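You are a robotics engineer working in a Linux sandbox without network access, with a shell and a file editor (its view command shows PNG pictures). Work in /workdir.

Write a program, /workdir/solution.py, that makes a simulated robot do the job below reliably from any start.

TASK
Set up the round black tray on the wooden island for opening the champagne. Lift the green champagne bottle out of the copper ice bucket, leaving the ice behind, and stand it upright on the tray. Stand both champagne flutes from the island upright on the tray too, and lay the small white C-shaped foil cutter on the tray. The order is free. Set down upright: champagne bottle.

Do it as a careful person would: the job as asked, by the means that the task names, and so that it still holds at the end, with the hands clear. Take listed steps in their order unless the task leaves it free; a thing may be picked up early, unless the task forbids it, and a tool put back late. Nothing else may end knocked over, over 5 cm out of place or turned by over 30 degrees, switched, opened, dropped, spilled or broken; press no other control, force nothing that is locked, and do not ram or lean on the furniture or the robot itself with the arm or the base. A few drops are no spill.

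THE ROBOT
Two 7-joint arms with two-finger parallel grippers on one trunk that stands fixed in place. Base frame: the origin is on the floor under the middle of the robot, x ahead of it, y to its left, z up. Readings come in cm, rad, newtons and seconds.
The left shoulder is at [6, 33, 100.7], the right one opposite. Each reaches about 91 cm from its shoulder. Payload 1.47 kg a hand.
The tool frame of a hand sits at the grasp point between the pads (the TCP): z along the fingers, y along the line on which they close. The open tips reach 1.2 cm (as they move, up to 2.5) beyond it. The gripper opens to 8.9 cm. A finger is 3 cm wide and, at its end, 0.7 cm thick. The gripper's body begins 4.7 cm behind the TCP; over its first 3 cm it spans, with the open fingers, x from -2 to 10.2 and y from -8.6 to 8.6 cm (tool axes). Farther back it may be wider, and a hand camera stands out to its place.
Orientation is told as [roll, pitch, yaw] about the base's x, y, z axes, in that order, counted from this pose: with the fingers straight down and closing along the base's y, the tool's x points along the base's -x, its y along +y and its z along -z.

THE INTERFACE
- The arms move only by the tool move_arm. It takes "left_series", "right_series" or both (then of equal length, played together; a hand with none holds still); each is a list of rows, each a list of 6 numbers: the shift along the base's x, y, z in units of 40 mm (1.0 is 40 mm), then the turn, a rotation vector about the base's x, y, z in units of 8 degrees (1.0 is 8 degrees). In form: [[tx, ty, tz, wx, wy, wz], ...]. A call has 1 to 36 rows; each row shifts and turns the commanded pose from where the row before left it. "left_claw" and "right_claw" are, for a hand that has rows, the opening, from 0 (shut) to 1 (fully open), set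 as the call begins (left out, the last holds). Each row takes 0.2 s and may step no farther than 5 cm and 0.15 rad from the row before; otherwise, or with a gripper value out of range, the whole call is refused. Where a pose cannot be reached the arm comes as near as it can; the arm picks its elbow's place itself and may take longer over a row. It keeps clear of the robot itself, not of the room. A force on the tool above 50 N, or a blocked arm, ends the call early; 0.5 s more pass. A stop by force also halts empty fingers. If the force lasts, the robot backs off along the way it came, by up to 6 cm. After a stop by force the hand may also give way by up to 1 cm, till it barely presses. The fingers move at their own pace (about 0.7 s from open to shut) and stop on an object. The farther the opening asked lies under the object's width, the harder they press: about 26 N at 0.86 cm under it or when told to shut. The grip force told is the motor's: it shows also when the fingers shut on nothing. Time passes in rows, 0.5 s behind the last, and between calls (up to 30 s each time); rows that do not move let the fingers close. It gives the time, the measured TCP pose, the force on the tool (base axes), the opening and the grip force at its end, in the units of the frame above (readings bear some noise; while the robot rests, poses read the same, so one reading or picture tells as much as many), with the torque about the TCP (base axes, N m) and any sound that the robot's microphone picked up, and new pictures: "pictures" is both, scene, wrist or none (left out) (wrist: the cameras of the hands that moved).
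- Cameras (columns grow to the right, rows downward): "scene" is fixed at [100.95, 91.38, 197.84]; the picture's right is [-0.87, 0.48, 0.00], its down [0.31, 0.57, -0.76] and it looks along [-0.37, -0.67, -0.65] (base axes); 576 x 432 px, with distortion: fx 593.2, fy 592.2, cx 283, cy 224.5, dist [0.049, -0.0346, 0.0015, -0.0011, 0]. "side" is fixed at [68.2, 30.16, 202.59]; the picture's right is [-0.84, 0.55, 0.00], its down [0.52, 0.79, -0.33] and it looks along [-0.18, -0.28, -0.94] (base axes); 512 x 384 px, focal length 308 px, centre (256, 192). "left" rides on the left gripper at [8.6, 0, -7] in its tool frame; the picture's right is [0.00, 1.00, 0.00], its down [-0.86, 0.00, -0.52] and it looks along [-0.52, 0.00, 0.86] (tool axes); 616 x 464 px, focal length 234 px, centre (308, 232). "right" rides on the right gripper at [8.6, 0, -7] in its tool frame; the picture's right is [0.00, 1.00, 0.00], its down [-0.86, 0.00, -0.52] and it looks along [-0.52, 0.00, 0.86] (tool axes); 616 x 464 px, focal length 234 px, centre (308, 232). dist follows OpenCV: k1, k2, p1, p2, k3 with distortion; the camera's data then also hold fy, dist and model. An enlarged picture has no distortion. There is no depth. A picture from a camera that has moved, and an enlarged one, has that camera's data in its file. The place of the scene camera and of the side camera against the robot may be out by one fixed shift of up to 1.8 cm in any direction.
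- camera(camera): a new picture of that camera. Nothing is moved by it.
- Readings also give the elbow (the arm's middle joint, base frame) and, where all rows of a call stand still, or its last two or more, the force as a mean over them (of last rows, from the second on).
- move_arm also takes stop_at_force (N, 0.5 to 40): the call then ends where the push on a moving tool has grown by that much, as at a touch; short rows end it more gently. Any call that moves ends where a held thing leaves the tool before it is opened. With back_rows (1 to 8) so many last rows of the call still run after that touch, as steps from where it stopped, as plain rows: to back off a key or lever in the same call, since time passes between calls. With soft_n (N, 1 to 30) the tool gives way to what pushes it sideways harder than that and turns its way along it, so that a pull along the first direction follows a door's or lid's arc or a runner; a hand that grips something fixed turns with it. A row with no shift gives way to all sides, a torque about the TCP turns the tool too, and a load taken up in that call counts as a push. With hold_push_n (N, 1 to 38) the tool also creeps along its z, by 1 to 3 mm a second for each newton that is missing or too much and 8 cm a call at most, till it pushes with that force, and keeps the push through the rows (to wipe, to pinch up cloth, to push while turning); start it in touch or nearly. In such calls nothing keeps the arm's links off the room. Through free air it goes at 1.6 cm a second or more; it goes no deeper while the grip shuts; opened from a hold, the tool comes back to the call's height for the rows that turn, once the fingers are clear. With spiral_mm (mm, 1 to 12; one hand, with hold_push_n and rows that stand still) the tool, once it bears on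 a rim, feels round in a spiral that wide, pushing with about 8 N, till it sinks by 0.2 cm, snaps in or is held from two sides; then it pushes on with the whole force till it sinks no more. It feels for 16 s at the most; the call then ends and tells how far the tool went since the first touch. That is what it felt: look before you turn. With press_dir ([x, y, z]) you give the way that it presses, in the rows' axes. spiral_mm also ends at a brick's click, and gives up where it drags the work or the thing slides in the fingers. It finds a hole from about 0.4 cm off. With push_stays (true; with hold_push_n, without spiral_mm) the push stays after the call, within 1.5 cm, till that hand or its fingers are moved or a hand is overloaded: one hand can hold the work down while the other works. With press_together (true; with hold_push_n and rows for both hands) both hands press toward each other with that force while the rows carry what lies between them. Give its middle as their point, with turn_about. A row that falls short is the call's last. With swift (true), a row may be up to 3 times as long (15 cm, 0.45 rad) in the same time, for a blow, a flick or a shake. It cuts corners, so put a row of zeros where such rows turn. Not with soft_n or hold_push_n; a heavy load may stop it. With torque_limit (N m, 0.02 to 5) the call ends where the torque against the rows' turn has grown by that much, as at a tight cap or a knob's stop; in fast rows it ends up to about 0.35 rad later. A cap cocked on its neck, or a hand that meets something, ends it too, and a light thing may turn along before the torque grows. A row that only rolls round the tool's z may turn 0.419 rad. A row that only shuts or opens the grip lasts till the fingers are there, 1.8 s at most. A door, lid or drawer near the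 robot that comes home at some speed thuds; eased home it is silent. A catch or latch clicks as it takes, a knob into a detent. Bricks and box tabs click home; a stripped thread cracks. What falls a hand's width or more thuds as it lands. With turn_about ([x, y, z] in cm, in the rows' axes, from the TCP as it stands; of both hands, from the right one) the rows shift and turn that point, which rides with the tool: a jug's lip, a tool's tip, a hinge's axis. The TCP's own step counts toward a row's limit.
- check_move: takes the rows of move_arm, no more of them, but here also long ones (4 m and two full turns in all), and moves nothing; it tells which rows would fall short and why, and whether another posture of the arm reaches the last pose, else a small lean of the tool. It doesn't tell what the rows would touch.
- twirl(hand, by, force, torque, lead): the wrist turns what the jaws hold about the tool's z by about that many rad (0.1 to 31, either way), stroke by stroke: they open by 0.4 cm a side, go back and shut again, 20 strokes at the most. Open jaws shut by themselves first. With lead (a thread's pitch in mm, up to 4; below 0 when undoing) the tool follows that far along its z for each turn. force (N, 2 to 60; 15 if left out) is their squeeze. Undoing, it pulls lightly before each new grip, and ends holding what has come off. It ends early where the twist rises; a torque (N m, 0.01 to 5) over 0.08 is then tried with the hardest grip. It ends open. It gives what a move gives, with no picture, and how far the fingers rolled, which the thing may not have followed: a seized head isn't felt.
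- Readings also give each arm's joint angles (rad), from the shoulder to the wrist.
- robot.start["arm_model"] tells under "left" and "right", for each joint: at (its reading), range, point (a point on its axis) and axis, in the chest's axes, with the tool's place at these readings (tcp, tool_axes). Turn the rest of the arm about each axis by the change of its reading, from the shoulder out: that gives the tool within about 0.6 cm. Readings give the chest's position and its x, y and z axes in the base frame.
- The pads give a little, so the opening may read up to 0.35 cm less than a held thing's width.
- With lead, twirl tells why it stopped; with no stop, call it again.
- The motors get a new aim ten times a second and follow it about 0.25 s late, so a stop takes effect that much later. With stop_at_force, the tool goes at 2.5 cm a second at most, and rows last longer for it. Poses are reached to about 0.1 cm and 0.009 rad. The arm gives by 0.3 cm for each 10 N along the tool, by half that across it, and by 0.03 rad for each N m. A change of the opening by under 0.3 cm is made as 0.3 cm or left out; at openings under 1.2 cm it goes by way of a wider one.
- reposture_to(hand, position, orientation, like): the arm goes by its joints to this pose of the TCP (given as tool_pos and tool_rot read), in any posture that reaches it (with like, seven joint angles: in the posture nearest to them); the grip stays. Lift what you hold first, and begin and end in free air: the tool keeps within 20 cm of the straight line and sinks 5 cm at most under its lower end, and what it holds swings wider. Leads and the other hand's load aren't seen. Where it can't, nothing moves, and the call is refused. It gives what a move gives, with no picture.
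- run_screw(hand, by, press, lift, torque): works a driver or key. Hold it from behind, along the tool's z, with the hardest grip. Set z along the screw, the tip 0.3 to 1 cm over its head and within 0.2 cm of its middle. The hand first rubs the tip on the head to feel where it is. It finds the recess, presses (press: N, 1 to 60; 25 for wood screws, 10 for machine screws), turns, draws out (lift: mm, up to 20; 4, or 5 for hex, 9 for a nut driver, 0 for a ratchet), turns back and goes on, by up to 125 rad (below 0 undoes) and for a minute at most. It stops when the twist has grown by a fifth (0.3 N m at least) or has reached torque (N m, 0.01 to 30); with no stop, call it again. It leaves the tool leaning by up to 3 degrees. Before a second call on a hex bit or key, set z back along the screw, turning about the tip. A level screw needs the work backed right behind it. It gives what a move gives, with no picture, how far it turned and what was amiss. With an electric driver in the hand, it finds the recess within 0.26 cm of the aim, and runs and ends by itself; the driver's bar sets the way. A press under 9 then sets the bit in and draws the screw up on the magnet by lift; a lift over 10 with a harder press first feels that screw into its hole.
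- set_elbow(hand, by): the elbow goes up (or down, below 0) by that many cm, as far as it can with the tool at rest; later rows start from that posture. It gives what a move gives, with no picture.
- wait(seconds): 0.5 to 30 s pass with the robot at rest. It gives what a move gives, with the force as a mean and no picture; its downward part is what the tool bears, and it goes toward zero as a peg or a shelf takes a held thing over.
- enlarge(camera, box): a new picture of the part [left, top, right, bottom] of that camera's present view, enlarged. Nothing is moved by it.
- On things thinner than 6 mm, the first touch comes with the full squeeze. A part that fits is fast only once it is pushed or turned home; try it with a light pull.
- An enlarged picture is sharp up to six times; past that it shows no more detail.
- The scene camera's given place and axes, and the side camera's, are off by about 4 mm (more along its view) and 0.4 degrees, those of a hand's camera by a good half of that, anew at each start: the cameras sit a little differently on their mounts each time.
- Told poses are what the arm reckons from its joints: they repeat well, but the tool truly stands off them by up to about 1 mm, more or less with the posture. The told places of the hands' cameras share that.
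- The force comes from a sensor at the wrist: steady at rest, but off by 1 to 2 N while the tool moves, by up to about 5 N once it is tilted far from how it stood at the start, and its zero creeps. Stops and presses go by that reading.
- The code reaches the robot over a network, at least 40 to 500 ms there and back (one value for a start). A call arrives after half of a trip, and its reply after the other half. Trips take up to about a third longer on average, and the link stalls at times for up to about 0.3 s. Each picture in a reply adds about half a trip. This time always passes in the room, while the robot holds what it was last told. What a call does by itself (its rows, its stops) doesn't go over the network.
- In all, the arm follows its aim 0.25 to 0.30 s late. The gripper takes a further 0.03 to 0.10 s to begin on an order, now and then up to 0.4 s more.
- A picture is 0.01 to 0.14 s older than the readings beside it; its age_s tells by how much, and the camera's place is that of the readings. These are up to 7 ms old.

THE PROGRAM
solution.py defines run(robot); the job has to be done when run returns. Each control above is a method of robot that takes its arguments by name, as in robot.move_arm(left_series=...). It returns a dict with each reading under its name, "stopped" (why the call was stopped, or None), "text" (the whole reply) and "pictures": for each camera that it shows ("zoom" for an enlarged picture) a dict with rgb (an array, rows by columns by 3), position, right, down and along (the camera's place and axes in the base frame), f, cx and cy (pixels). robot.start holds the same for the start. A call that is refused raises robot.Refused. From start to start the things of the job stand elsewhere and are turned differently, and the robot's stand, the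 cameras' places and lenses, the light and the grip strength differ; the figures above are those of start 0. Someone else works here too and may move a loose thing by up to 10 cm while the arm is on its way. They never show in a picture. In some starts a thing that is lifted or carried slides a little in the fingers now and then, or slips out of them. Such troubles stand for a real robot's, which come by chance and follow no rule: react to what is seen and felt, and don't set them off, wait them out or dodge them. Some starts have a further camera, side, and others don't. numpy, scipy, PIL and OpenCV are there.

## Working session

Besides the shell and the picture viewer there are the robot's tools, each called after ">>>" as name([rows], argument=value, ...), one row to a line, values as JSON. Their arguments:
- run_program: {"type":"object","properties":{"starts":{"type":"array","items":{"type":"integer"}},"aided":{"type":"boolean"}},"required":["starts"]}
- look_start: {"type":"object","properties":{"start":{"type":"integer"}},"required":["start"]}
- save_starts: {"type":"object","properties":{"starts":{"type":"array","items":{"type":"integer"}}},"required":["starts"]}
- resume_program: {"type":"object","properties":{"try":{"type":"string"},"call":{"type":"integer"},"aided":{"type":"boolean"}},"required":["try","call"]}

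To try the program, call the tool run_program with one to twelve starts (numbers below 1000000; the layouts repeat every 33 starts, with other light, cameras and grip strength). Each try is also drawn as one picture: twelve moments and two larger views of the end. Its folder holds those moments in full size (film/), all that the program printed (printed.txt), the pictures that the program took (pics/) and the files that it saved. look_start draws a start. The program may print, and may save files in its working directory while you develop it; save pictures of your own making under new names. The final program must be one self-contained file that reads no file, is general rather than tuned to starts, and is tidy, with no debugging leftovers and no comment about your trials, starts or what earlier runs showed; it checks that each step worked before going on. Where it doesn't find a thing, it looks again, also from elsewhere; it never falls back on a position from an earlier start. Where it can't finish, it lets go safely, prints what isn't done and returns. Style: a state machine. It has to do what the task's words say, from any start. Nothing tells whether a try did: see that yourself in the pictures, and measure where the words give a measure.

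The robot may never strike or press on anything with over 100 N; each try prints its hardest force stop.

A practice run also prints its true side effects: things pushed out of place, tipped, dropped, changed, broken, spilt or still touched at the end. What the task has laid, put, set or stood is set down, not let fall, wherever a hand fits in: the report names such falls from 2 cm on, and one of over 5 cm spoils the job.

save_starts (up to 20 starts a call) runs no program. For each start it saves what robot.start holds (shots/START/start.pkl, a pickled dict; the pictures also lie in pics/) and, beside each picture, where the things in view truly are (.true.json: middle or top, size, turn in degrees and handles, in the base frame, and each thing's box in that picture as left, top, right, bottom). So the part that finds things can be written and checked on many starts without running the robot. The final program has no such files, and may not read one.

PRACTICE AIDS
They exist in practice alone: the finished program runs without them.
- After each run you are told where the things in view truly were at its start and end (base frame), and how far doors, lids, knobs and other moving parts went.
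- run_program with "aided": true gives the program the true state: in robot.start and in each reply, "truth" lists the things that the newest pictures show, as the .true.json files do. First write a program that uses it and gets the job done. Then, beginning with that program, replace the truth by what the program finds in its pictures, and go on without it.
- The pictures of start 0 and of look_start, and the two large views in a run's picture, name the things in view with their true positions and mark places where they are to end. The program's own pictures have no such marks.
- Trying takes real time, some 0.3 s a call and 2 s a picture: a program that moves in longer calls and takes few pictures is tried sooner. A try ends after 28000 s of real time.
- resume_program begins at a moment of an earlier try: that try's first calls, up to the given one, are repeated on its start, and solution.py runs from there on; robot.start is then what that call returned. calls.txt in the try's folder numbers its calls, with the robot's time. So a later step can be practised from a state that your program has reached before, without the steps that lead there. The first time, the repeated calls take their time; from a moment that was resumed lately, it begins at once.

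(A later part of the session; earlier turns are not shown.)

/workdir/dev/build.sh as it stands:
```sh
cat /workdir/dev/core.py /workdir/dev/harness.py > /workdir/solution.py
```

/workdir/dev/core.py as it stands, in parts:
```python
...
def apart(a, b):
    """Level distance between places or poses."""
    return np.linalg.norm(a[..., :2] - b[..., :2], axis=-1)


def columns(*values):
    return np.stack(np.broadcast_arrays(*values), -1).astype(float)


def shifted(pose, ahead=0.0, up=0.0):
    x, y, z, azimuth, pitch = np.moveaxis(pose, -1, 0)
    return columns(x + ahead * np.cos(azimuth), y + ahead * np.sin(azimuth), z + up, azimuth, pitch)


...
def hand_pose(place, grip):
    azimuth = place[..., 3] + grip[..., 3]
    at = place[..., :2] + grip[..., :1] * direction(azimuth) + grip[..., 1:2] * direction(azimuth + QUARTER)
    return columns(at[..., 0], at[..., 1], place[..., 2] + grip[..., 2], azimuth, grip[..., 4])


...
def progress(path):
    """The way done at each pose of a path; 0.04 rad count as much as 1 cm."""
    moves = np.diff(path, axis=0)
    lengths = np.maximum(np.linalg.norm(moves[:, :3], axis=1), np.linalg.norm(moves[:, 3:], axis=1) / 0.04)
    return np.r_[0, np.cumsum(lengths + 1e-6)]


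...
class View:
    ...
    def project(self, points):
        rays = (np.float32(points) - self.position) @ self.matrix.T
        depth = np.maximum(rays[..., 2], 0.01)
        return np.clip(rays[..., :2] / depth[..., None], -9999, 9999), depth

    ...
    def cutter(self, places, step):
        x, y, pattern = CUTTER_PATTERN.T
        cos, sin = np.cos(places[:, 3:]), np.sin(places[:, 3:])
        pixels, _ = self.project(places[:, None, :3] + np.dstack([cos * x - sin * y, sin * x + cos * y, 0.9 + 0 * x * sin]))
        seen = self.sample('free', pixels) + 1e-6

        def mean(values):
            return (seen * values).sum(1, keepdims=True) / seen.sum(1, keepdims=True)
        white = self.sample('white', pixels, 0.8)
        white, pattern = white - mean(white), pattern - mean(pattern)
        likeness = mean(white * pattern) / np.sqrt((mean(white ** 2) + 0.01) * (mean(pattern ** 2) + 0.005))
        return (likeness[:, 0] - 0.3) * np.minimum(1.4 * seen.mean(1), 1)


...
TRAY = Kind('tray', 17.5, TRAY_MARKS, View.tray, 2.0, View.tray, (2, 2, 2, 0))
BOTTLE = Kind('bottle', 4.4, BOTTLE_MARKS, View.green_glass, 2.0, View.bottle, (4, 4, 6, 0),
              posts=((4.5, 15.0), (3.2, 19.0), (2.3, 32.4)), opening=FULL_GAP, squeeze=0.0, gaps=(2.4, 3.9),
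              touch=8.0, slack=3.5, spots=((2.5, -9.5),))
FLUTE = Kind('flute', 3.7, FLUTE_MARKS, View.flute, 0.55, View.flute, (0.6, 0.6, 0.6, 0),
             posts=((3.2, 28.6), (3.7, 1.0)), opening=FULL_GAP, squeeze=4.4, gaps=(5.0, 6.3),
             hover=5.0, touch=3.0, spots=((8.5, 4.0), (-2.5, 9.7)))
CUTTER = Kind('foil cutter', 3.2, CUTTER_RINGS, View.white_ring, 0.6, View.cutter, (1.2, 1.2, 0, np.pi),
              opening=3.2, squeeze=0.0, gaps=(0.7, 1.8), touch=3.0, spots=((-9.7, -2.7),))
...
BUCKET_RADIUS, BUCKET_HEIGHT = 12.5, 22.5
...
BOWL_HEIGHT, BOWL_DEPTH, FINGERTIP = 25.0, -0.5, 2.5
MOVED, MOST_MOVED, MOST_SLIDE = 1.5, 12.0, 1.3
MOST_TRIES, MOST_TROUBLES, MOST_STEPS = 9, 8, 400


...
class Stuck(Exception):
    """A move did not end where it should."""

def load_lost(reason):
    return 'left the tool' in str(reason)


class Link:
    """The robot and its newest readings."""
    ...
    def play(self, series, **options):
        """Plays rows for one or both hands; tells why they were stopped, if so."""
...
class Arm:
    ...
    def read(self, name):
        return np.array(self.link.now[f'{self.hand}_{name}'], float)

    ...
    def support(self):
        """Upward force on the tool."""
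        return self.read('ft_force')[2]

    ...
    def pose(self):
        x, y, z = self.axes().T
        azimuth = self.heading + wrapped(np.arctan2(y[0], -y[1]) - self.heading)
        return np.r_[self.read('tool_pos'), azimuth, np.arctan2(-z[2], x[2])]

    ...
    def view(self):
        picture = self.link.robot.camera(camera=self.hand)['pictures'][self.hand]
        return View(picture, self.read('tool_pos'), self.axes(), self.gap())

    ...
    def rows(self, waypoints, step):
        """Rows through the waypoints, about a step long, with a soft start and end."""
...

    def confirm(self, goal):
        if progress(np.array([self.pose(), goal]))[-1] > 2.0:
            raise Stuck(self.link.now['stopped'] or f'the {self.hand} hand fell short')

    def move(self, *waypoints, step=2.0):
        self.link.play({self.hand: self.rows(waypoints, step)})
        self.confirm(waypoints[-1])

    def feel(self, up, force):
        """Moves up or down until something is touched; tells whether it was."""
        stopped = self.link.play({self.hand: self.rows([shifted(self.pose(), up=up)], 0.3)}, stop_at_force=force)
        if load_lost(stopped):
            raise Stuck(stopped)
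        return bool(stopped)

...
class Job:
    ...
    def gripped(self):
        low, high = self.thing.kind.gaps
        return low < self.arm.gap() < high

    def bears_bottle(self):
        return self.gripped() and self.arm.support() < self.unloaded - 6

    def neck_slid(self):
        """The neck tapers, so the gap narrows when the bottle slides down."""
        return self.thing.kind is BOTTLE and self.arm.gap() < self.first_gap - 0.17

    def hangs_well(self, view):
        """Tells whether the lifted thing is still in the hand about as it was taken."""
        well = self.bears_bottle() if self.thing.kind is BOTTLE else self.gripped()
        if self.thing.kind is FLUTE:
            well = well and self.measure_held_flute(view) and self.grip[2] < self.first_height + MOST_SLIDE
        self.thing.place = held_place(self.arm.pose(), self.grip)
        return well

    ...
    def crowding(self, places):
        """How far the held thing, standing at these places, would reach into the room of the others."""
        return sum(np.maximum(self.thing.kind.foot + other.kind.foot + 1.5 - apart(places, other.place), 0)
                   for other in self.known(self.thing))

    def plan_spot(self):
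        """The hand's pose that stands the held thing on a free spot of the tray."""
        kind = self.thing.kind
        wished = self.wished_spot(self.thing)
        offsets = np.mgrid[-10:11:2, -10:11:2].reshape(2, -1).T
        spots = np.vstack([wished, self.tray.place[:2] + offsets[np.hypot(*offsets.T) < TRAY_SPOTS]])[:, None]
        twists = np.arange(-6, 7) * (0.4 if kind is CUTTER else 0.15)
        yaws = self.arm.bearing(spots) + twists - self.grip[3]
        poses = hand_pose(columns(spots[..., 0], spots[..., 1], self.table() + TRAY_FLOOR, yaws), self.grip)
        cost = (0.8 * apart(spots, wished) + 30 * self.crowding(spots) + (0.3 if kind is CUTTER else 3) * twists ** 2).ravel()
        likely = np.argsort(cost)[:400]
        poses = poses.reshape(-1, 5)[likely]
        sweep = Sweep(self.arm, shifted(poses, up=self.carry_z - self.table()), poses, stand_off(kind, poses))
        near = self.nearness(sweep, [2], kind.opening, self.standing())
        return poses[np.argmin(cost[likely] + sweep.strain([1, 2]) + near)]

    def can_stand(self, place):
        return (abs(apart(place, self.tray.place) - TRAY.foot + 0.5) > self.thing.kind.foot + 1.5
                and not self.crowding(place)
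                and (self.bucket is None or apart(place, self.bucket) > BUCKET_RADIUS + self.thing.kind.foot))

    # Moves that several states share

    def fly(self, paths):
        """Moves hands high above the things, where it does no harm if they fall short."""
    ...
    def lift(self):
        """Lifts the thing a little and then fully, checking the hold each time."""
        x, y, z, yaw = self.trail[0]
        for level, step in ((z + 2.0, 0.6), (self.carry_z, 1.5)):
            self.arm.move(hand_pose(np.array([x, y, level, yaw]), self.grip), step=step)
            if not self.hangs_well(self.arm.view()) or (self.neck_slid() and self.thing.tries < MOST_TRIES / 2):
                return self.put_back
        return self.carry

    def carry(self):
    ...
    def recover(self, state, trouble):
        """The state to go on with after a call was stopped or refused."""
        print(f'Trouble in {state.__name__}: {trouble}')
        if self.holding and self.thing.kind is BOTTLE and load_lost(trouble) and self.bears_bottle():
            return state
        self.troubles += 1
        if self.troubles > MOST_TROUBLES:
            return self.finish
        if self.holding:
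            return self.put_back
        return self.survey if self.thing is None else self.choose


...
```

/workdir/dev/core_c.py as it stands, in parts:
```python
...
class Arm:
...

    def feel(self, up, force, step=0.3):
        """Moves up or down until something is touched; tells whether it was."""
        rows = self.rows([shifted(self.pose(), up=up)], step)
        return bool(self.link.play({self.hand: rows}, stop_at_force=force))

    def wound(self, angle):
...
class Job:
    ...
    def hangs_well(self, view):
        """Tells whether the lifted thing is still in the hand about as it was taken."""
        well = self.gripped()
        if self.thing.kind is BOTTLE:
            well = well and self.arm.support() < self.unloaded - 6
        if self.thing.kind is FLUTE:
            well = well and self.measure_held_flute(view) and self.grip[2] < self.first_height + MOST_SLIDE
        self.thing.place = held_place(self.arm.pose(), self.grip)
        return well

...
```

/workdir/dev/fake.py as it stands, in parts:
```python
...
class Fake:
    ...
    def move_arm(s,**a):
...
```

```bash
cd /workdir; cat dev/harness.py; grep -h "left the tool" runs/02[2-5]*/debug.txt | cut -c1-220; sed -n 55,72p runs/025_start21/debug.txt; sed -n 20,40p runs/025_start21/calls.txt | cut -c1-260
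```

```text
# ======== development harness (not part of the final program) ========
import sys as _sys, pickle as _pickle, time as _time, traceback as _tb
np.set_printoptions(precision=2, suppress=True, linewidth=200)
_S = {'tag': 'start', 'truth': [], 'log': [], 'notes': []}
_NAMES = {'flute': 'champagne flute', 'bottle': 'champagne bottle', 'tray': 'round tray', 'foil cutter': 'foil cutter'}
def _err(kind, place):
    out = []
    for t in _S['truth']:
        if t['name'] == _NAMES[kind.name]:
            a = np.radians(t['yaw']); c = np.array(t['centre'][:2])
            if kind is CUTTER: c = c + 1.3 * direction(a - QUARTER) + 0.5 * direction(a)
            out.append(np.r_[place[:2] - c, place[2] - t['foot_top_z'][0], wrapped(place[3] - a) * (kind is CUTTER), t['tilt']])
    return min(out, key=lambda e: np.hypot(*e[:2])) if out else None
class _Proxy:
    def __init__(s, robot): s.r, s.start, s.Refused, s.now = robot, robot.start, robot.Refused, robot.start; s.keep(robot.start)
    def keep(s, reply):
        for c, p in (reply.get('pictures') or {}).items():
            if c not in ('left', 'right'): continue
            _S['truth'] = reply.get('truth') or _S['truth']
            q = dict(p, cam=c, tag=_S['tag'], truth=reply.get('truth'), now={k: v for k, v in s.now.items() if k.startswith(('left_', 'right_', 'clock')) and 'joints allow' not in k})
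            q['png'] = cv2.imencode('.png', q.pop('rgb'))[1]; _S['log'].append(q); print('    pic', len(_S['log']) - 1, c)
    def __getattr__(s, name):
        def call(**a):
            r = getattr(s.r, name)(**a)
            if 'clock' in r and name != 'camera':
                s.now = r
                ex = [l[:150] for l in r['text'].split('\n') if not l.startswith(('left_', 'right_', 'chest', 'clock', 'stops so')) and 'joints allow' not in l]
                if any('heard' in l for l in ex): _S['notes'].append(_S['tag'] + ':' + [l for l in ex if 'heard' in l][0][6:])
                for h in ('left', 'right'):
                    if h + '_series' in a:
                        print(f"    t={r['clock']} {h[0]} p={r[h+'_tool_pos']} F={r[h+'_ft_force']} gap={r[h+'_finger_gap']} g={r[h+'_gripper_force']} q={np.array(r[h+'_joint angles'])} el={np.round(r[h+'_elbow'])} {ex or ''}")
            s.keep(r)
            return r
        return call
def _wrap_state(name):
    f = getattr(Job, name)
    def g(self):
        _S['tag'] = (self.thing.kind.name.split()[-1] + ' ' if self.thing else '') + name
        print('STATE', _S['tag'])
        if name in ('put_back', 'recover'): _S['notes'].append(_S['tag'])
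        out = f(self)
        if name in ('grasp', 'close_in', 'set_down', 'release') and out is not None and out.__name__ != {'grasp': 'lift', 'close_in': 'grasp', 'set_down': 'release', 'release': 'choose'}[name]:
            _S['notes'].append(_S['tag'] + '->' + out.__name__)
        return out
    g.__name__ = name
    setattr(Job, name, g)
for _n in 'unfold survey choose approach close_in grasp lift carry set_down put_back release finish'.split(): _wrap_state(_n)
def _wrap(owner, name, after):
    f = owner[name] if isinstance(owner, dict) else getattr(owner, name)
    def g(*a, **k):
        out = f(*a, **k); after(out, *a); return out
    owner.__setitem__(name, g) if isinstance(owner, dict) else setattr(owner, name, g)
_wrap(Job, 'note', lambda o, s, t, p: print('  NOTE', _S['tag'], '|', t.kind.name, p, 'err', _err(t.kind, p)))
_wrap(Job, 'track', lambda o, s, v: o and (print('  MOVED'), _S['notes'].append('moved@' + _S['tag'])))
_wrap(Job, 'hangs_well', lambda o, s, v: print('  HANGS', s.thing.kind.name, o, 'slide %.2f' % (s.grip[2] - s.first_height), 'err', _err(s.thing.kind, s.thing.place)))
_wrap(Job, 'plan_grip', lambda o, s, a, t: print('  PLAN', t.kind.name, hand_pose(t.place, o[0]), 'twist %.2f cost %.1f' % (hand_pose(t.place, o[0])[3] - a.bearing(t.place), o[1])))
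_wrap(Job, 'plan_spot', lambda o, s: print('  SPOT', o, 'twist %.2f' % (o[3] - s.arm.bearing(o)), held_place(o, s.grip)[:2] - s.tray.place[:2]))
def _route(o, s, *a):
    w = Sweep(s.arm, *o[1:, None])
    print('  ROUTE hazard %.1f' % s.nearness(w, np.s_[:], s.arm.gap(), s.standing(), s.holding)[0], 'strain %.1f' % w.strain(np.s_[:])[0], 'agility %.3f' % w.agility.min(), 'q', w.joints[-1, -1, 0], o[1:].ravel())
_wrap(Job, 'route', _route)
_wrap(Job, 'recover', lambda o, s, st, t: _S['notes'].append('recover ' + _S['tag'] + '->' + o.__name__))
_wrap(Arm, 'unwind', lambda o, s, p: (print('  UNWOUND', s.hand, s.read('joint angles'), s.pose()), _S['notes'].append('unwound ' + s.hand)))
_wrap(globals(), 'seek', lambda o, v, k, *a: len(v) > 1 and print('  SEEK', k.name, len(v), [(np.round(f.place[:3]).astype(int).tolist(), round(f.score, 2)) for f in o]))
_wrap(globals(), 'refine', lambda o, v, sc, c, r, st: st in (0.15, 0.25) and print('  FIT', _S['tag'], '%.2f' % o.score))
_run = run
def run(robot):
    out = _sys.stdout; _sys.stdout = open('debug.txt', 'w')
    try:
        _run(_Proxy(robot))
    except Exception:
        _tb.print_exc(file=out)
    finally:
        _pickle.dump(_S['log'], open('log.pkl', 'wb'))
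        _sys.stdout.close(); _sys.stdout = out
        print([l.strip()[:130] for l in open('debug.txt') if l.startswith(('Trouble', 'Not', 'The'))][-4:], '; '.join(_S['notes'])[:500])
    t=163.4 l p=[62.23, 16.9, 94.63] F=[-0.7, 0.2, -0.1] gap=0.0 g=21.1 q=[ 0.02  0.42  0.31  1.57 -0.14  1.18 -0.41] el=[ 22.  31. 125.] ['stopped in row 7 (left hand): the held thing left the tool; the commanded pose i
    t=43.5 r p=[64.15, -41.38, 121.99] F=[-5.5, -0.6, -13.4] gap=3.03 g=28.3 q=[-1.5  -0.68  1.24  2.04 -1.35  0.42  2.02] el=[ 10. -16. 124.] ['stopped in row 6 (right hand): the held thing left the tool; the commanded 
  NOTE bottle close_in | bottle [ 62.2  -39.03  96.8    0.  ] err [ 0.1  -0.03 -0.2  -0.    0.  ]
    t=38.9 r p=[64.14, -41.32, 120.58] F=[-5.4, 0.0, -0.1] gap=8.87 g=0.0 q=[-1.5  -0.69  1.25  2.06 -1.35  0.41  2.04] el=[ 10. -15. 124.] 
STATE bottle grasp
    t=40.7 r p=[64.12, -41.31, 120.6] F=[-5.1, -0.3, -0.4] gap=2.99 g=27.7 q=[-1.5  -0.69  1.25  2.06 -1.35  0.41  2.05] el=[ 10. -15. 124.] 
STATE bottle lift
    t=43.5 r p=[64.15, -41.38, 121.99] F=[-5.5, -0.6, -13.4] gap=3.03 g=28.3 q=[-1.5  -0.68  1.24  2.04 -1.35  0.42  2.02] el=[ 10. -16. 124.] ['stopped in row 6 (right hand): the held thing left the tool; the commanded pose is now the measured one']
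    pic 16 right
  HANGS bottle True slide 0.00 err [-0.02  0.16 -0.11 -0.    1.  ]
    t=47.1 r p=[64.16, -41.28, 138.8] F=[-5.1, -0.6, -1.1] gap=0.0 g=22.7 q=[-1.37 -0.4   1.15  1.67 -1.09  0.63  1.44] el=[  9. -23. 129.] ['heard: pop, thud']
    pic 17 right
  HANGS bottle False slide 0.00 err [-0.72  1.45 18.   -0.    0.  ]
STATE bottle put_back
STATE bottle release
    t=49.0 r p=[64.15, -41.29, 138.77] F=[-5.1, -0.6, -0.9] gap=8.87 g=0.0 q=[-1.37 -0.41  1.15  1.67 -1.1   0.62  1.44] el=[  9. -23. 129.] ['heard: thud']
    t=51.2 r p=[57.23, -33.26, 142.81] F=[-5.1, -0.4, -1.0] gap=8.87 g=0.1 q=[-1.04 -0.56  0.93  1.71 -0.9   0.78  1.28] el=[  3. -20. 127.] 
    pic 18 right
  FIT bottle release 0.23
  NOTE bottle release | bottle [ 62.58 -39.97  97.81   0.  ] err [-0.52  0.73  0.81 -0.    0.  ]
20 33.6 s move_arm
21 33.7 s camera
22 33.8 s camera
23 35.3 s move_arm
24 35.4 s camera
25 36.9 s move_arm
26 37.0 s camera
27 38.9 s move_arm
28 40.7 s move_arm
29 43.5 s move_arm
30 43.6 s camera
31 47.1 s move_arm
32 47.1 s camera
33 49.0 s move_arm
34 51.2 s move_arm
35 51.3 s camera
36 54.0 s move_arm
37 54.1 s camera
38 56.2 s move_arm
39 56.3 s camera
40 58.4 s move_arm
```

```bash
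cd /workdir; grep -l "left the tool" runs/*/debug.txt runs/*/printed.txt 2>/dev/null; grep -h "left the tool" runs/*/debug.txt runs/*/printed.txt | cut -c1-230; ls runs/025_start21/film runs/025_start21/pics | head -50
```

```text
runs/013_start11/debug.txt
runs/014_start30/debug.txt
runs/014_start8/debug.txt
runs/024_start3/debug.txt
runs/025_start21/debug.txt
runs/023_start23/printed.txt
    t=174.3 l p=[41.65, -11.49, 94.78] F=[-0.6, 0.1, 0.2] gap=0.0 g=22.9 q=[ 0.47  0.39  0.51  1.64 -0.2   1.17  0.46] el=[ 19.  24. 126.] ['stopped in row 5 (left hand): the held thing left the tool; the commanded pose is now the
    t=118.2 l p=[57.95, 13.86, 94.74] F=[0.1, -0.1, 0.1] gap=0.0 g=22.6 q=[ 0.15  0.31  0.24  1.71 -0.08  1.14 -1.4 ] el=[ 19.  30. 127.] ['stopped in row 6 (left hand): the held thing left the tool; the commanded pose is now the 
    t=109.1 l p=[54.04, 25.6, 94.64] F=[0.2, 0.1, 0.2] gap=0.0 g=22.7 q=[-0.08  0.08  0.24  2.01 -0.03  1.06 -0.11] el=[ 14.  32. 130.] ['stopped in row 4 (left hand): the held thing left the tool; the commanded pose is now the me
    t=163.4 l p=[62.23, 16.9, 94.63] F=[-0.7, 0.2, -0.1] gap=0.0 g=21.1 q=[ 0.02  0.42  0.31  1.57 -0.14  1.18 -0.41] el=[ 22.  31. 125.] ['stopped in row 7 (left hand): the held thing left the tool; the commanded pose is now the 
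    t=43.5 r p=[64.15, -41.38, 121.99] F=[-5.5, -0.6, -13.4] gap=3.03 g=28.3 q=[-1.5  -0.68  1.24  2.04 -1.35  0.42  2.02] el=[ 10. -16. 124.] ['stopped in row 6 (right hand): the held thing left the tool; the commanded pose is no
d3.2 g 20.1 [ 0.2 -0.5  0.4] h23.8 d2.8 t0 g3.01 | up F13.7 h23.8 d2.6 t1 g3.01 ['stopped in row 13 (right hand): the held thing left the tool'] | b1 h23.9 d2.8 t0 g3.01  | b3 h23.8 d2.8 t0 g3.01 
runs/025_start21/film:
00_0s.png
01_21s.png
02_39s.png
03_60s.png
04_79s.png
05_99s.png
06_112s.png
07_132s.png
08_158s.png
09_188s.png
10_222s.png
11_254s.png

runs/025_start21/pics:
000_left.json
000_left.png
000_right.json
000_right.png
000_scene.json
000_scene.png
000_side.json
000_side.png
004_left.json
004_left.png
005_right.json
005_right.png
007_left.json
007_left.png
008_right.json
008_right.png
011_left.json
011_left.png
012_right.json
012_right.png
016_right.json
016_right.png
019_right.json
019_right.png
021_right.json
021_right.png
023_right.json
023_right.png
026_right.json
026_right.png
027_right.json
027_right.png
029_right.json
029_right.png
031_right.json
```

View /workdir/runs/025_start21/film.png

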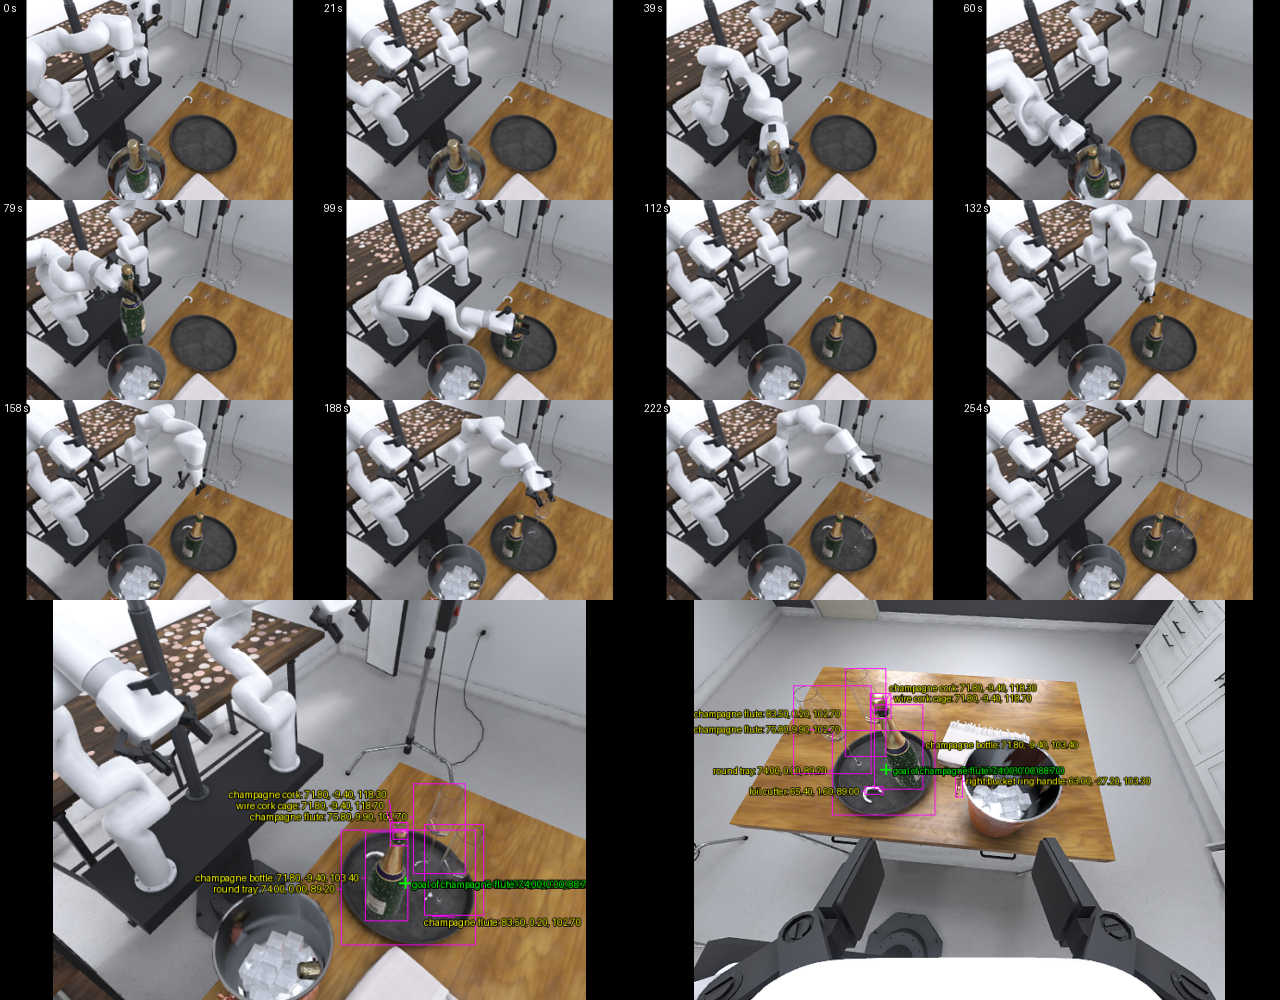

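```bash
cd /workdir; cat > solution.py <<'EOF'
import numpy as np
def show(tag, r):
    ex = [l[:90] for l in r['text'].split('\n') if 'heard' in l or l.startswith('stopped')]
    print(tag, r['clock'], r['right_tool_pos'], r['right_ft_force'], r['right_wrist_torque'], r['right_finger_gap'], r['right_gripper_force'], ex)
def run(robot):
    for i in range(14):
        r = robot.move_arm(right_series=[[0, 0, 0.5 / 4 / 2, 0, 0, 0]] * 2)
        show(i, r)
        if r['right_ft_force'][2] > -6: break
    r = robot.wait(seconds=1); show('w', r)
EOF
```

```text
(no output)
```

>>> resume_program(try="025_start21", call=29, aided=true)

```text
start 21: the program ran to its end; ended at 60 s after 15 calls; force stops 0; side effects: harm booked: foil torn (champagne, law fizz: 0 to 1); champagne is still touched; champagne foil is still touched; champagne cage is still touched; picture: runs/026_start21/film.png
truly, at the start (base frame, cm): champagne bottle middle [62.1, -39.0, 112.0], turned 90.0 degrees; round tray middle [74.0, 0.0, 89.2], turned 90.0 degrees; foil cutter middle [53.4, 23.5, 88.6], turned -80.0 degrees; champagne flute middle [60.8, 34.7, 102.3], turned 102.0 degrees; champagne flute middle [73.4, 36.3, 102.3], turned 45.0 degrees; right bucket ring handle middle [63.0, -27.2, 103.3], turned to 0.1 degrees (shut 0.0, open 150.0); foil hood middle [62.6, -38.9, 127.3], turned 90.0 degrees; ice cube middle [61.0, -32.8, 94.8], turned -169.0 degrees; ice cube middle [56.0, -39.1, 93.6], turned 99.0 degrees; copper ice bucket middle [62.2, -39.3, 99.3], turned 86.0 degrees
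truly, at the end (base frame, cm): champagne bottle middle [62.0, -38.7, 117.6], turned 83.0 degrees; round tray middle [74.0, 0.0, 89.2], turned 90.0 degrees; foil cutter middle [53.4, 23.5, 88.6], turned -80.0 degrees; champagne flute middle [60.8, 34.7, 102.3], turned 102.0 degrees; champagne flute middle [73.4, 36.3, 102.3], turned 45.0 degrees; foil hood middle [62.8, -39.3, 133.0], turned 80.0 degrees; left bucket ring handle middle [61.3, -51.5, 103.3], turned to -0.1 degrees (shut 0.0, open 150.0); right bucket ring handle middle [63.0, -27.2, 103.3], turned to 0.1 degrees (shut 0.0, open 150.0); copper ice bucket middle [62.2, -39.3, 99.3], turned 86.0 degrees; ice cube middle [64.5, -40.4, 94.8], turned -172.0 degrees; ice cube middle [60.9, -42.1, 94.8], turned -170.0 degrees; ice cube middle [62.7, -45.8, 94.8], turned 117.0 degrees; ice cube middle [57.1, -42.7, 94.8], turned -170.0 degrees; ice cube middle [61.1, -32.8, 94.8], turned -168.0 degrees; ice cube middle [65.4, -33.7, 94.4], turned 155.0 degrees; ice cube middle [66.1, -44.3, 93.7], turned -59.0 degrees
truly, parts that move: right bucket ring handle turns from 0 (shut) to 150 (open) degrees: 0.1 at the start, 0.1 to 0.1 on the way, 0.1 at the end; left bucket ring handle turns from 0 (shut) to 150 (open) degrees: -0.1 at the start, -0.1 to -0.1 on the way, -0.1 at the end
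0 44.5 [64.18, -41.37, 122.45] [-5.2, -0.7, -13.8] [-0.41, -0.27, 0.62] 3.03 28.5 []
1 45.6 [64.12, -41.34, 122.99] [-5.6, -0.8, -14.2] [-0.45, -0.17, 0.61] 3.03 28.1 []
2 46.6 [64.18, -41.33, 123.74] [-4.9, -1.0, -8.2] [-0.31, -0.01, 0.58] 2.72 26.8 []
3 47.9 [64.09, -41.5, 124.12] [-5.7, -0.9, -13.4] [-0.4, -0.22, 0.66] 2.72 26.6 []
4 49.7 [64.17, -41.33, 124.82] [-4.9, -0.4, -13.8] [-0.44, -0.29, 0.57] 2.72 26.9 []
5 50.7 [64.18, -41.32, 125.31] [-5.1, -0.8, -13.4] [-0.43, -0.29, 0.61] 2.72 25.8 []
6 51.7 [64.13, -41.31, 125.79] [-5.0, -0.3, -13.9] [-0.46, -0.32, 0.56] 2.72 25.8 []
7 52.7 [64.16, -41.3, 126.27] [-5.1, -0.4, -13.9] [-0.44, -0.24, 0.58] 2.75 26.4 ['heard: pop']
8 53.7 [64.17, -41.31, 126.78] [-5.1, -0.5, -13.7] [-0.54, -0.33, 0.59] 2.58 23.4 []
9 54.8 [64.12, -41.28, 127.33] [-4.9, -0.9, -13.9] [-0.57, -0.35, 0.59] 2.58 22.3 []
10 55.8 [64.17, -41.35, 127.81] [-5.1, -0.6, -13.6] [-0.55, -0.34, 0.6] 2.58 23.2 []
11 56.9 [64.16, -41.26, 128.27] [-5.4, -0.4, -13.7] [-0.52, -0.31, 0.61] 2.58 22.7 []
12 57.9 [64.2, -41.33, 128.86] [-5.4, -0.4, -13.9] [-0.58, -0.34, 0.6] 2.58 22.4 []
13 58.9 [64.16, -41.34, 129.33] [-5.5, -0.4, -14.0] [-0.57, -0.32, 0.59] 2.58 22.9 []
w 60.5 [64.16, -41.32, 129.33] [-5.4, -0.6, -13.9] [-0.56, -0.35, 0.62] 2.58 23.1 []
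```

```bash
cd /workdir; cat > solution.py <<'EOF'
import numpy as np
def show(tag, r):
    ex = [l[:110] for l in r['text'].split('\n') if 'heard' in l or l.startswith('stopped')]
    print(tag, r['clock'], r['right_tool_pos'], r['right_ft_force'], r['right_wrist_torque'], r['right_finger_gap'], r['right_gripper_force'], ex)
def run(robot):
    r = robot.move_arm(right_series=[[0, 0, 0.5 / 4, 0, 0, 0]] * 32, stop_at_force=5)
    show('up', r)
    r = robot.move_arm(right_series=[[0, 0, -0.3 / 4, 0, 0, 0]] * 36, stop_at_force=8)
    show('down', r)
    r = robot.wait(seconds=1); show('w', r)
EOF
```

```text
(no output)
```

>>> resume_program(try="025_start21", call=29, aided=true)

```text
start 21: the program ran to its end; ended at 50 s after 3 calls; force stops 0; side effects: champagne is still touched; picture: runs/027_start21/film.png
truly, at the start (base frame, cm): champagne bottle middle [62.1, -39.0, 112.0], turned 90.0 degrees; round tray middle [74.0, 0.0, 89.2], turned 90.0 degrees; foil cutter middle [53.4, 23.5, 88.6], turned -80.0 degrees; champagne flute middle [60.8, 34.7, 102.3], turned 102.0 degrees; champagne flute middle [73.4, 36.3, 102.3], turned 45.0 degrees; right bucket ring handle middle [63.0, -27.2, 103.3], turned to 0.1 degrees (shut 0.0, open 150.0); foil hood middle [62.6, -38.9, 127.3], turned 90.0 degrees; ice cube middle [61.0, -32.8, 94.8], turned -169.0 degrees; ice cube middle [56.0, -39.1, 93.6], turned 99.0 degrees; copper ice bucket middle [62.2, -39.3, 99.3], turned 86.0 degrees
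truly, at the end (base frame, cm): champagne bottle middle [62.4, -39.4, 112.0], turned 90.0 degrees; round tray middle [74.0, 0.0, 89.2], turned 90.0 degrees; foil cutter middle [53.4, 23.5, 88.6], turned -80.0 degrees; champagne flute middle [60.8, 34.7, 102.3], turned 102.0 degrees; champagne flute middle [73.4, 36.3, 102.3], turned 45.0 degrees; foil hood middle [62.9, -39.2, 127.3], turned 90.0 degrees; left bucket ring handle middle [61.3, -51.5, 103.3], turned to -0.1 degrees (shut 0.0, open 150.0); right bucket ring handle middle [63.0, -27.2, 103.3], turned to 0.1 degrees (shut 0.0, open 150.0); copper ice bucket middle [62.2, -39.3, 99.3], turned 86.0 degrees; ice cube middle [64.2, -40.4, 94.8], turned -174.0 degrees; ice cube middle [60.8, -42.0, 94.8], turned -170.0 degrees; ice cube middle [62.6, -45.8, 94.8], turned 119.0 degrees; ice cube middle [57.1, -42.7, 94.8], turned -170.0 degrees; ice cube middle [66.1, -44.4, 93.7], turned -58.0 degrees; ice cube middle [68.3, -40.4, 93.7], turned 79.0 degrees; ice cube middle [65.4, -33.7, 94.4], turned 155.0 degrees
truly, parts that move: right bucket ring handle turns from 0 (shut) to 150 (open) degrees: 0.1 at the start, 0.1 to 0.1 on the way, 0.1 at the end; left bucket ring handle turns from 0 (shut) to 150 (open) degrees: -0.1 at the start, -0.1 to -0.1 on the way, -0.1 at the end
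up 44.9 [64.15, -41.38, 122.89] [-5.7, 0.3, -7.0] [-0.31, -0.11, 0.53] 3.03 28.5 ['stopped in row 4 (right hand): the force on the tool changed by as much as was asked; the commanded pose now l']
down 48.1 [64.17, -41.4, 120.61] [-5.1, -1.7, -1.0] [-0.17, 0.05, 0.63] 3.03 28.6 ['stopped in row 13 (right hand): the force on the tool changed by as much as was asked; the commanded pose now ']
w 49.6 [64.18, -41.38, 120.61] [-5.0, -1.9, -0.9] [-0.15, 0.05, 0.68] 3.03 27.6 []
```

```bash
cd /workdir; grep -n "STATE\|HANGS\|t=" runs/025_start32/debug.txt | sed -n '/bottle grasp/,/bottle carry/p' | cut -c1-200 | head -50; echo; for d in runs/024_* runs/025_*; do echo $d $(sed -n '/STATE bottle grasp/,/STATE bottle release/p' $d/debug.txt | grep -o "gap=[0-9.]*" | cut -c5- | uniq | tr '\n' ' '); done
```

```text
51:STATE bottle grasp
52:    t=34.0 r p=[59.92, -34.3, 121.05] F=[-0.9, 0.4, 0.7] gap=2.97 g=27.4 q=[ 0.02 -0.23 -0.04  2.52  0.02 -0.72 -0.02] el=[  4. -33. 130.] 
53:STATE bottle lift
54:    t=36.9 r p=[59.85, -34.35, 123.85] F=[-0.7, -0.2, -0.9] gap=3.08 g=0.2 q=[ 0.02 -0.27 -0.03  2.48  0.02 -0.65 -0.03] el=[  3. -33. 130.] 
56:  HANGS bottle False slide 0.00 err [ 0.15  0.12  3.05 -0.    0.  ]
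57:STATE bottle put_back
58:    t=38.6 r p=[59.92, -34.36, 123.81] F=[0.1, -1.1, -4.2] gap=2.88 g=25.0 q=[ 0.02 -0.27 -0.03  2.48  0.02 -0.65 -0.03] el=[  3. -33. 130.] ["stopped in row 5 (right hand): the force on the tool c
59:    t=39.9 r p=[59.94, -34.33, 123.81] F=[0.1, -0.4, -3.5] gap=2.88 g=24.5 q=[ 0.02 -0.27 -0.04  2.48  0.02 -0.66 -0.02] el=[  3. -33. 130.] 
60:    t=41.1 r p=[59.93, -34.33, 123.8] F=[0.8, -0.2, 2.8] gap=2.88 g=25.4 q=[ 0.02 -0.27 -0.04  2.48  0.02 -0.66 -0.02] el=[  3. -33. 130.] 
61:STATE bottle release
62:    t=44.4 r p=[59.94, -34.34, 123.64] F=[0.3, 0.0, 0.3] gap=8.88 g=0.0 q=[ 0.02 -0.27 -0.04  2.48  0.02 -0.65 -0.02] el=[  3. -33. 130.] 
63:    t=46.6 r p=[49.45, -34.1, 127.2] F=[0.0, -0.1, 0.2] gap=8.88 g=0.1 q=[-0.   -0.73 -0.    2.71  0.05 -0.42 -0.04] el=[-10. -33. 126.] 
67:STATE bottle choose
68:STATE bottle approach
71:    t=48.8 r p=[49.46, -34.08, 125.13] F=[-0.2, 0.6, 0.5] gap=8.88 g=0.0 q=[ 0.   -0.71 -0.01  2.76  0.04 -0.48 -0.04] el=[ -9. -33. 126.] 
73:STATE bottle close_in
77:    t=50.7 r p=[52.88, -34.33, 123.86] F=[-0.1, -0.3, 0.4] gap=8.88 g=0.1 q=[-0.   -0.55 -0.01  2.69  0.05 -0.58 -0.04] el=[ -5. -33. 129.] 
81:    t=52.4 r p=[56.03, -34.32, 122.57] F=[0.3, 0.0, 0.2] gap=8.88 g=0.1 q=[ 0.02 -0.4  -0.03  2.62  0.02 -0.66 -0.03] el=[ -0. -33. 130.] 
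85:    t=54.4 r p=[60.2, -34.44, 121.08] F=[-0.5, 0.3, 1.5] gap=8.88 g=0.0 q=[ 0.02 -0.22 -0.04  2.52  0.01 -0.73 -0.01] el=[  5. -33. 130.] 
86:STATE bottle grasp
87:    t=56.2 r p=[60.19, -34.48, 121.05] F=[0.5, -0.7, 0.5] gap=2.97 g=26.5 q=[ 0.02 -0.22 -0.03  2.52  0.04 -0.72 -0.03] el=[  5. -33. 130.] 
88:STATE bottle lift
89:    t=58.2 r p=[60.2, -34.51, 122.72] F=[0.3, -0.3, -13.1] gap=2.99 g=26.5 q=[ 0.02 -0.25 -0.03  2.49  0.04 -0.67 -0.03] el=[  4. -33. 130.] 
91:  HANGS bottle True slide 0.00 err [ 0.1  -0.23  0.12 -0.    0.  ]
92:    t=62.5 r p=[60.23, -34.46, 138.58] F=[0.1, 0.2, -12.5] gap=2.99 g=26.0 q=[-0.05 -0.36  0.03  2.13  0.07 -0.2  -0.06] el=[  1. -33. 130.] 
94:  HANGS bottle True slide 0.00 err [ 0.03 -0.18  0.28 -0.    1.  ]
95:STATE bottle carry

runs/024_start1 3.01
runs/024_start10 2.99
runs/024_start11 2.96
runs/024_start14 2.99 3.04
runs/024_start15 3.0 3.04
runs/024_start21 3.09 2.79 2.75 2.79
runs/024_start23 3.63 3.19 3.16
runs/024_start26 3.2
runs/024_start29 3.04 3.07
runs/024_start3 3.2 2.85 2.81
runs/024_start31 2.96 2.99
runs/024_start7 3.05
runs/025_start16 2.95 2.99
runs/025_start17 3.0
runs/025_start18 2.91
runs/025_start19 2.96 2.99
runs/025_start21 2.99 3.03 0.0 3.13 3.16
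runs/025_start23 2.94
runs/025_start24 2.96
runs/025_start25 3.0 3.04
runs/025_start27 3.0 3.04
runs/025_start28 3.01
runs/025_start3 3.0 3.04
runs/025_start32 2.97 3.08 2.88 2.97 2.99
```

```bash
cd /workdir; cp dev/core.py dev/core_d.py; python3 - <<'EOF'
import re
p='dev/core.py'; s=open(p).read()
def rep(a,b):
    global s
    assert s.count(a)==1,(s.count(a),a)
    s=s.replace(a,b)
rep('''def load_lost(reason):
    return 'left the tool' in str(reason)


''','')
rep('''    def confirm(self, goal):
        if progress(np.array([self.pose(), goal]))[-1] > 2.0:
            raise Stuck(self.link.now['stopped'] or f'the {self.hand} hand fell short')
''','''    def confirm(self, goal):
        if self.link.now['stopped'] or progress(np.array([self.pose(), goal]))[-1] > 2.0:
            raise Stuck(self.link.now['stopped'] or f'the {self.hand} hand fell short')
''')
rep('''    def feel(self, up, force):
        """Moves up or down until something is touched; tells whether it was."""
        stopped = self.link.play({self.hand: self.rows([shifted(self.pose(), up=up)], 0.3)}, stop_at_force=force)
        if load_lost(stopped):
''','''    def feel(self, up, force, step=0.3):
        """Moves up or down until the force on the hand changes, as at a touch; tells whether it did."""
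        stopped = self.link.play({self.hand: self.rows([shifted(self.pose(), up=up)], step)}, stop_at_force=force)
        if 'left the tool' in str(stopped):
''')
rep('''MOVED, MOST_MOVED, MOST_SLIDE = 1.5, 12.0, 1.3
''','''MOVED, MOST_MOVED, MOST_SLIDE = 1.5, 12.0, 1.3
JOLT, BLOW = 5.0, 20.0
''')
rep('''    def bears_bottle(self):
        return self.gripped() and self.arm.support() < self.unloaded - 6

''','')
rep('''        well = self.bears_bottle() if self.thing.kind is BOTTLE else self.gripped()
        if self.thing.kind is FLUTE:
''','''        well = self.gripped()
        if self.thing.kind is BOTTLE:
            well = well and self.arm.support() < self.unloaded - 6
        if self.thing.kind is FLUTE:
''')
rep('''        """Lifts the thing a little and then fully, checking the hold each time."""
        x, y, z, yaw = self.trail[0]
        for level, step in ((z + 2.0, 0.6), (self.carry_z, 1.5)):
            self.arm.move(hand_pose(np.array([x, y, level, yaw]), self.grip), step=step)
            if not self.hangs_well(self.arm.view()) or (self.neck_slid() and self.thing.tries < MOST_TRIES / 2):
                return self.put_back
        return self.carry
''','''        """Lifts the thing a little to take up its weight, then fully, and checks the hold each time.
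        While there are tries to spare, a jolt or a slight slide is reason enough to take it anew."""
        wary = self.thing.tries < MOST_TRIES / 2

        def steady():
            return self.hangs_well(self.arm.view()) and not (wary and self.neck_slid())
        self.arm.move(shifted(self.arm.pose(), up=2.0), step=0.6)
        if not steady():
            return self.put_back
        jolted = self.arm.feel(self.carry_z - self.thing.place[2], JOLT if wary else BLOW, step=0.5)
        return self.put_back if jolted or not steady() else self.carry
''')
rep('''    def can_stand(self, place):
        return (abs(apart(place, self.tray.place) - TRAY.foot + 0.5) > self.thing.kind.foot + 1.5
                and not self.crowding(place)
                and (self.bucket is None or apart(place, self.bucket) > BUCKET_RADIUS + self.thing.kind.foot))
''','''    def can_stand(self, place):
        """Tells whether there is clear, level ground for the held thing between its old place and the tray."""
        foot, tray = self.thing.kind.foot, self.tray.place
        corners = np.array([self.trail[0][:2], tray[:2] - TRAY.foot, tray[:2] + TRAY.foot])
        return (np.all((corners.min(0) - 1 < place[:2]) & (place[:2] < corners.max(0) + 1))
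                and abs(apart(place, tray) - TRAY.foot + 0.5) > foot + 1.5 and not self.crowding(place)
                and (self.bucket is None or apart(place, self.bucket) > BUCKET_RADIUS + foot))
''')
rep('''        if self.holding and self.thing.kind is BOTTLE and load_lost(trouble) and self.bears_bottle():
            return state
''','')
open(p,'w').write(s)
EOF
awk 'length>120{print FILENAME": "FNR": "length}' dev/core.py; cat dev/build.sh; grep -n "stopped" dev/fake.py | head
```

```text
dev/core.py: 250: 124
dev/core.py: 751: 126
cat /workdir/dev/core.py /workdir/dev/harness.py > /workdir/solution.py
24:        return dict(s.now,stopped=None)
```

```bash
cd /workdir; python3 - <<'EOF'
p='dev/core.py'; s=open(p).read()
def rep(a,b):
    global s
    assert s.count(a)==1,(s.count(a),a)
    s=s.replace(a,b)
rep('''        pixels, _ = self.project(places[:, None, :3] + np.dstack([cos * x - sin * y, sin * x + cos * y, 0.9 + 0 * x * sin]))
''','''        offsets = columns(cos * x - sin * y, sin * x + cos * y, 0.9)
        pixels, _ = self.project(places[:, None, :3] + offsets)
''')
rep('''        cost = (0.8 * apart(spots, wished) + 30 * self.crowding(spots) + (0.3 if kind is CUTTER else 3) * twists ** 2).ravel()
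''','''        twisted = (0.3 if kind is CUTTER else 3) * twists ** 2
        cost = (0.8 * apart(spots, wished) + 30 * self.crowding(spots) + twisted).ravel()
''')
open(p,'w').write(s)
EOF
awk 'length>120{print FILENAME": "FNR": "length}' dev/core.py; export OMP_NUM_THREADS=1 OPENBLAS_NUM_THREADS=1; python3 -m pyflakes dev/core.py 2>&1 | head; time python3 dev/fake.py dev/core.py '[4]' 0.1 q | tail -8; sh dev/build.sh
```

```text
python3.13: No module named pyflakes
Still running in the background as job /tmp/bash_jobs.1000/aa0a2edfce76 (pid 5994).
```

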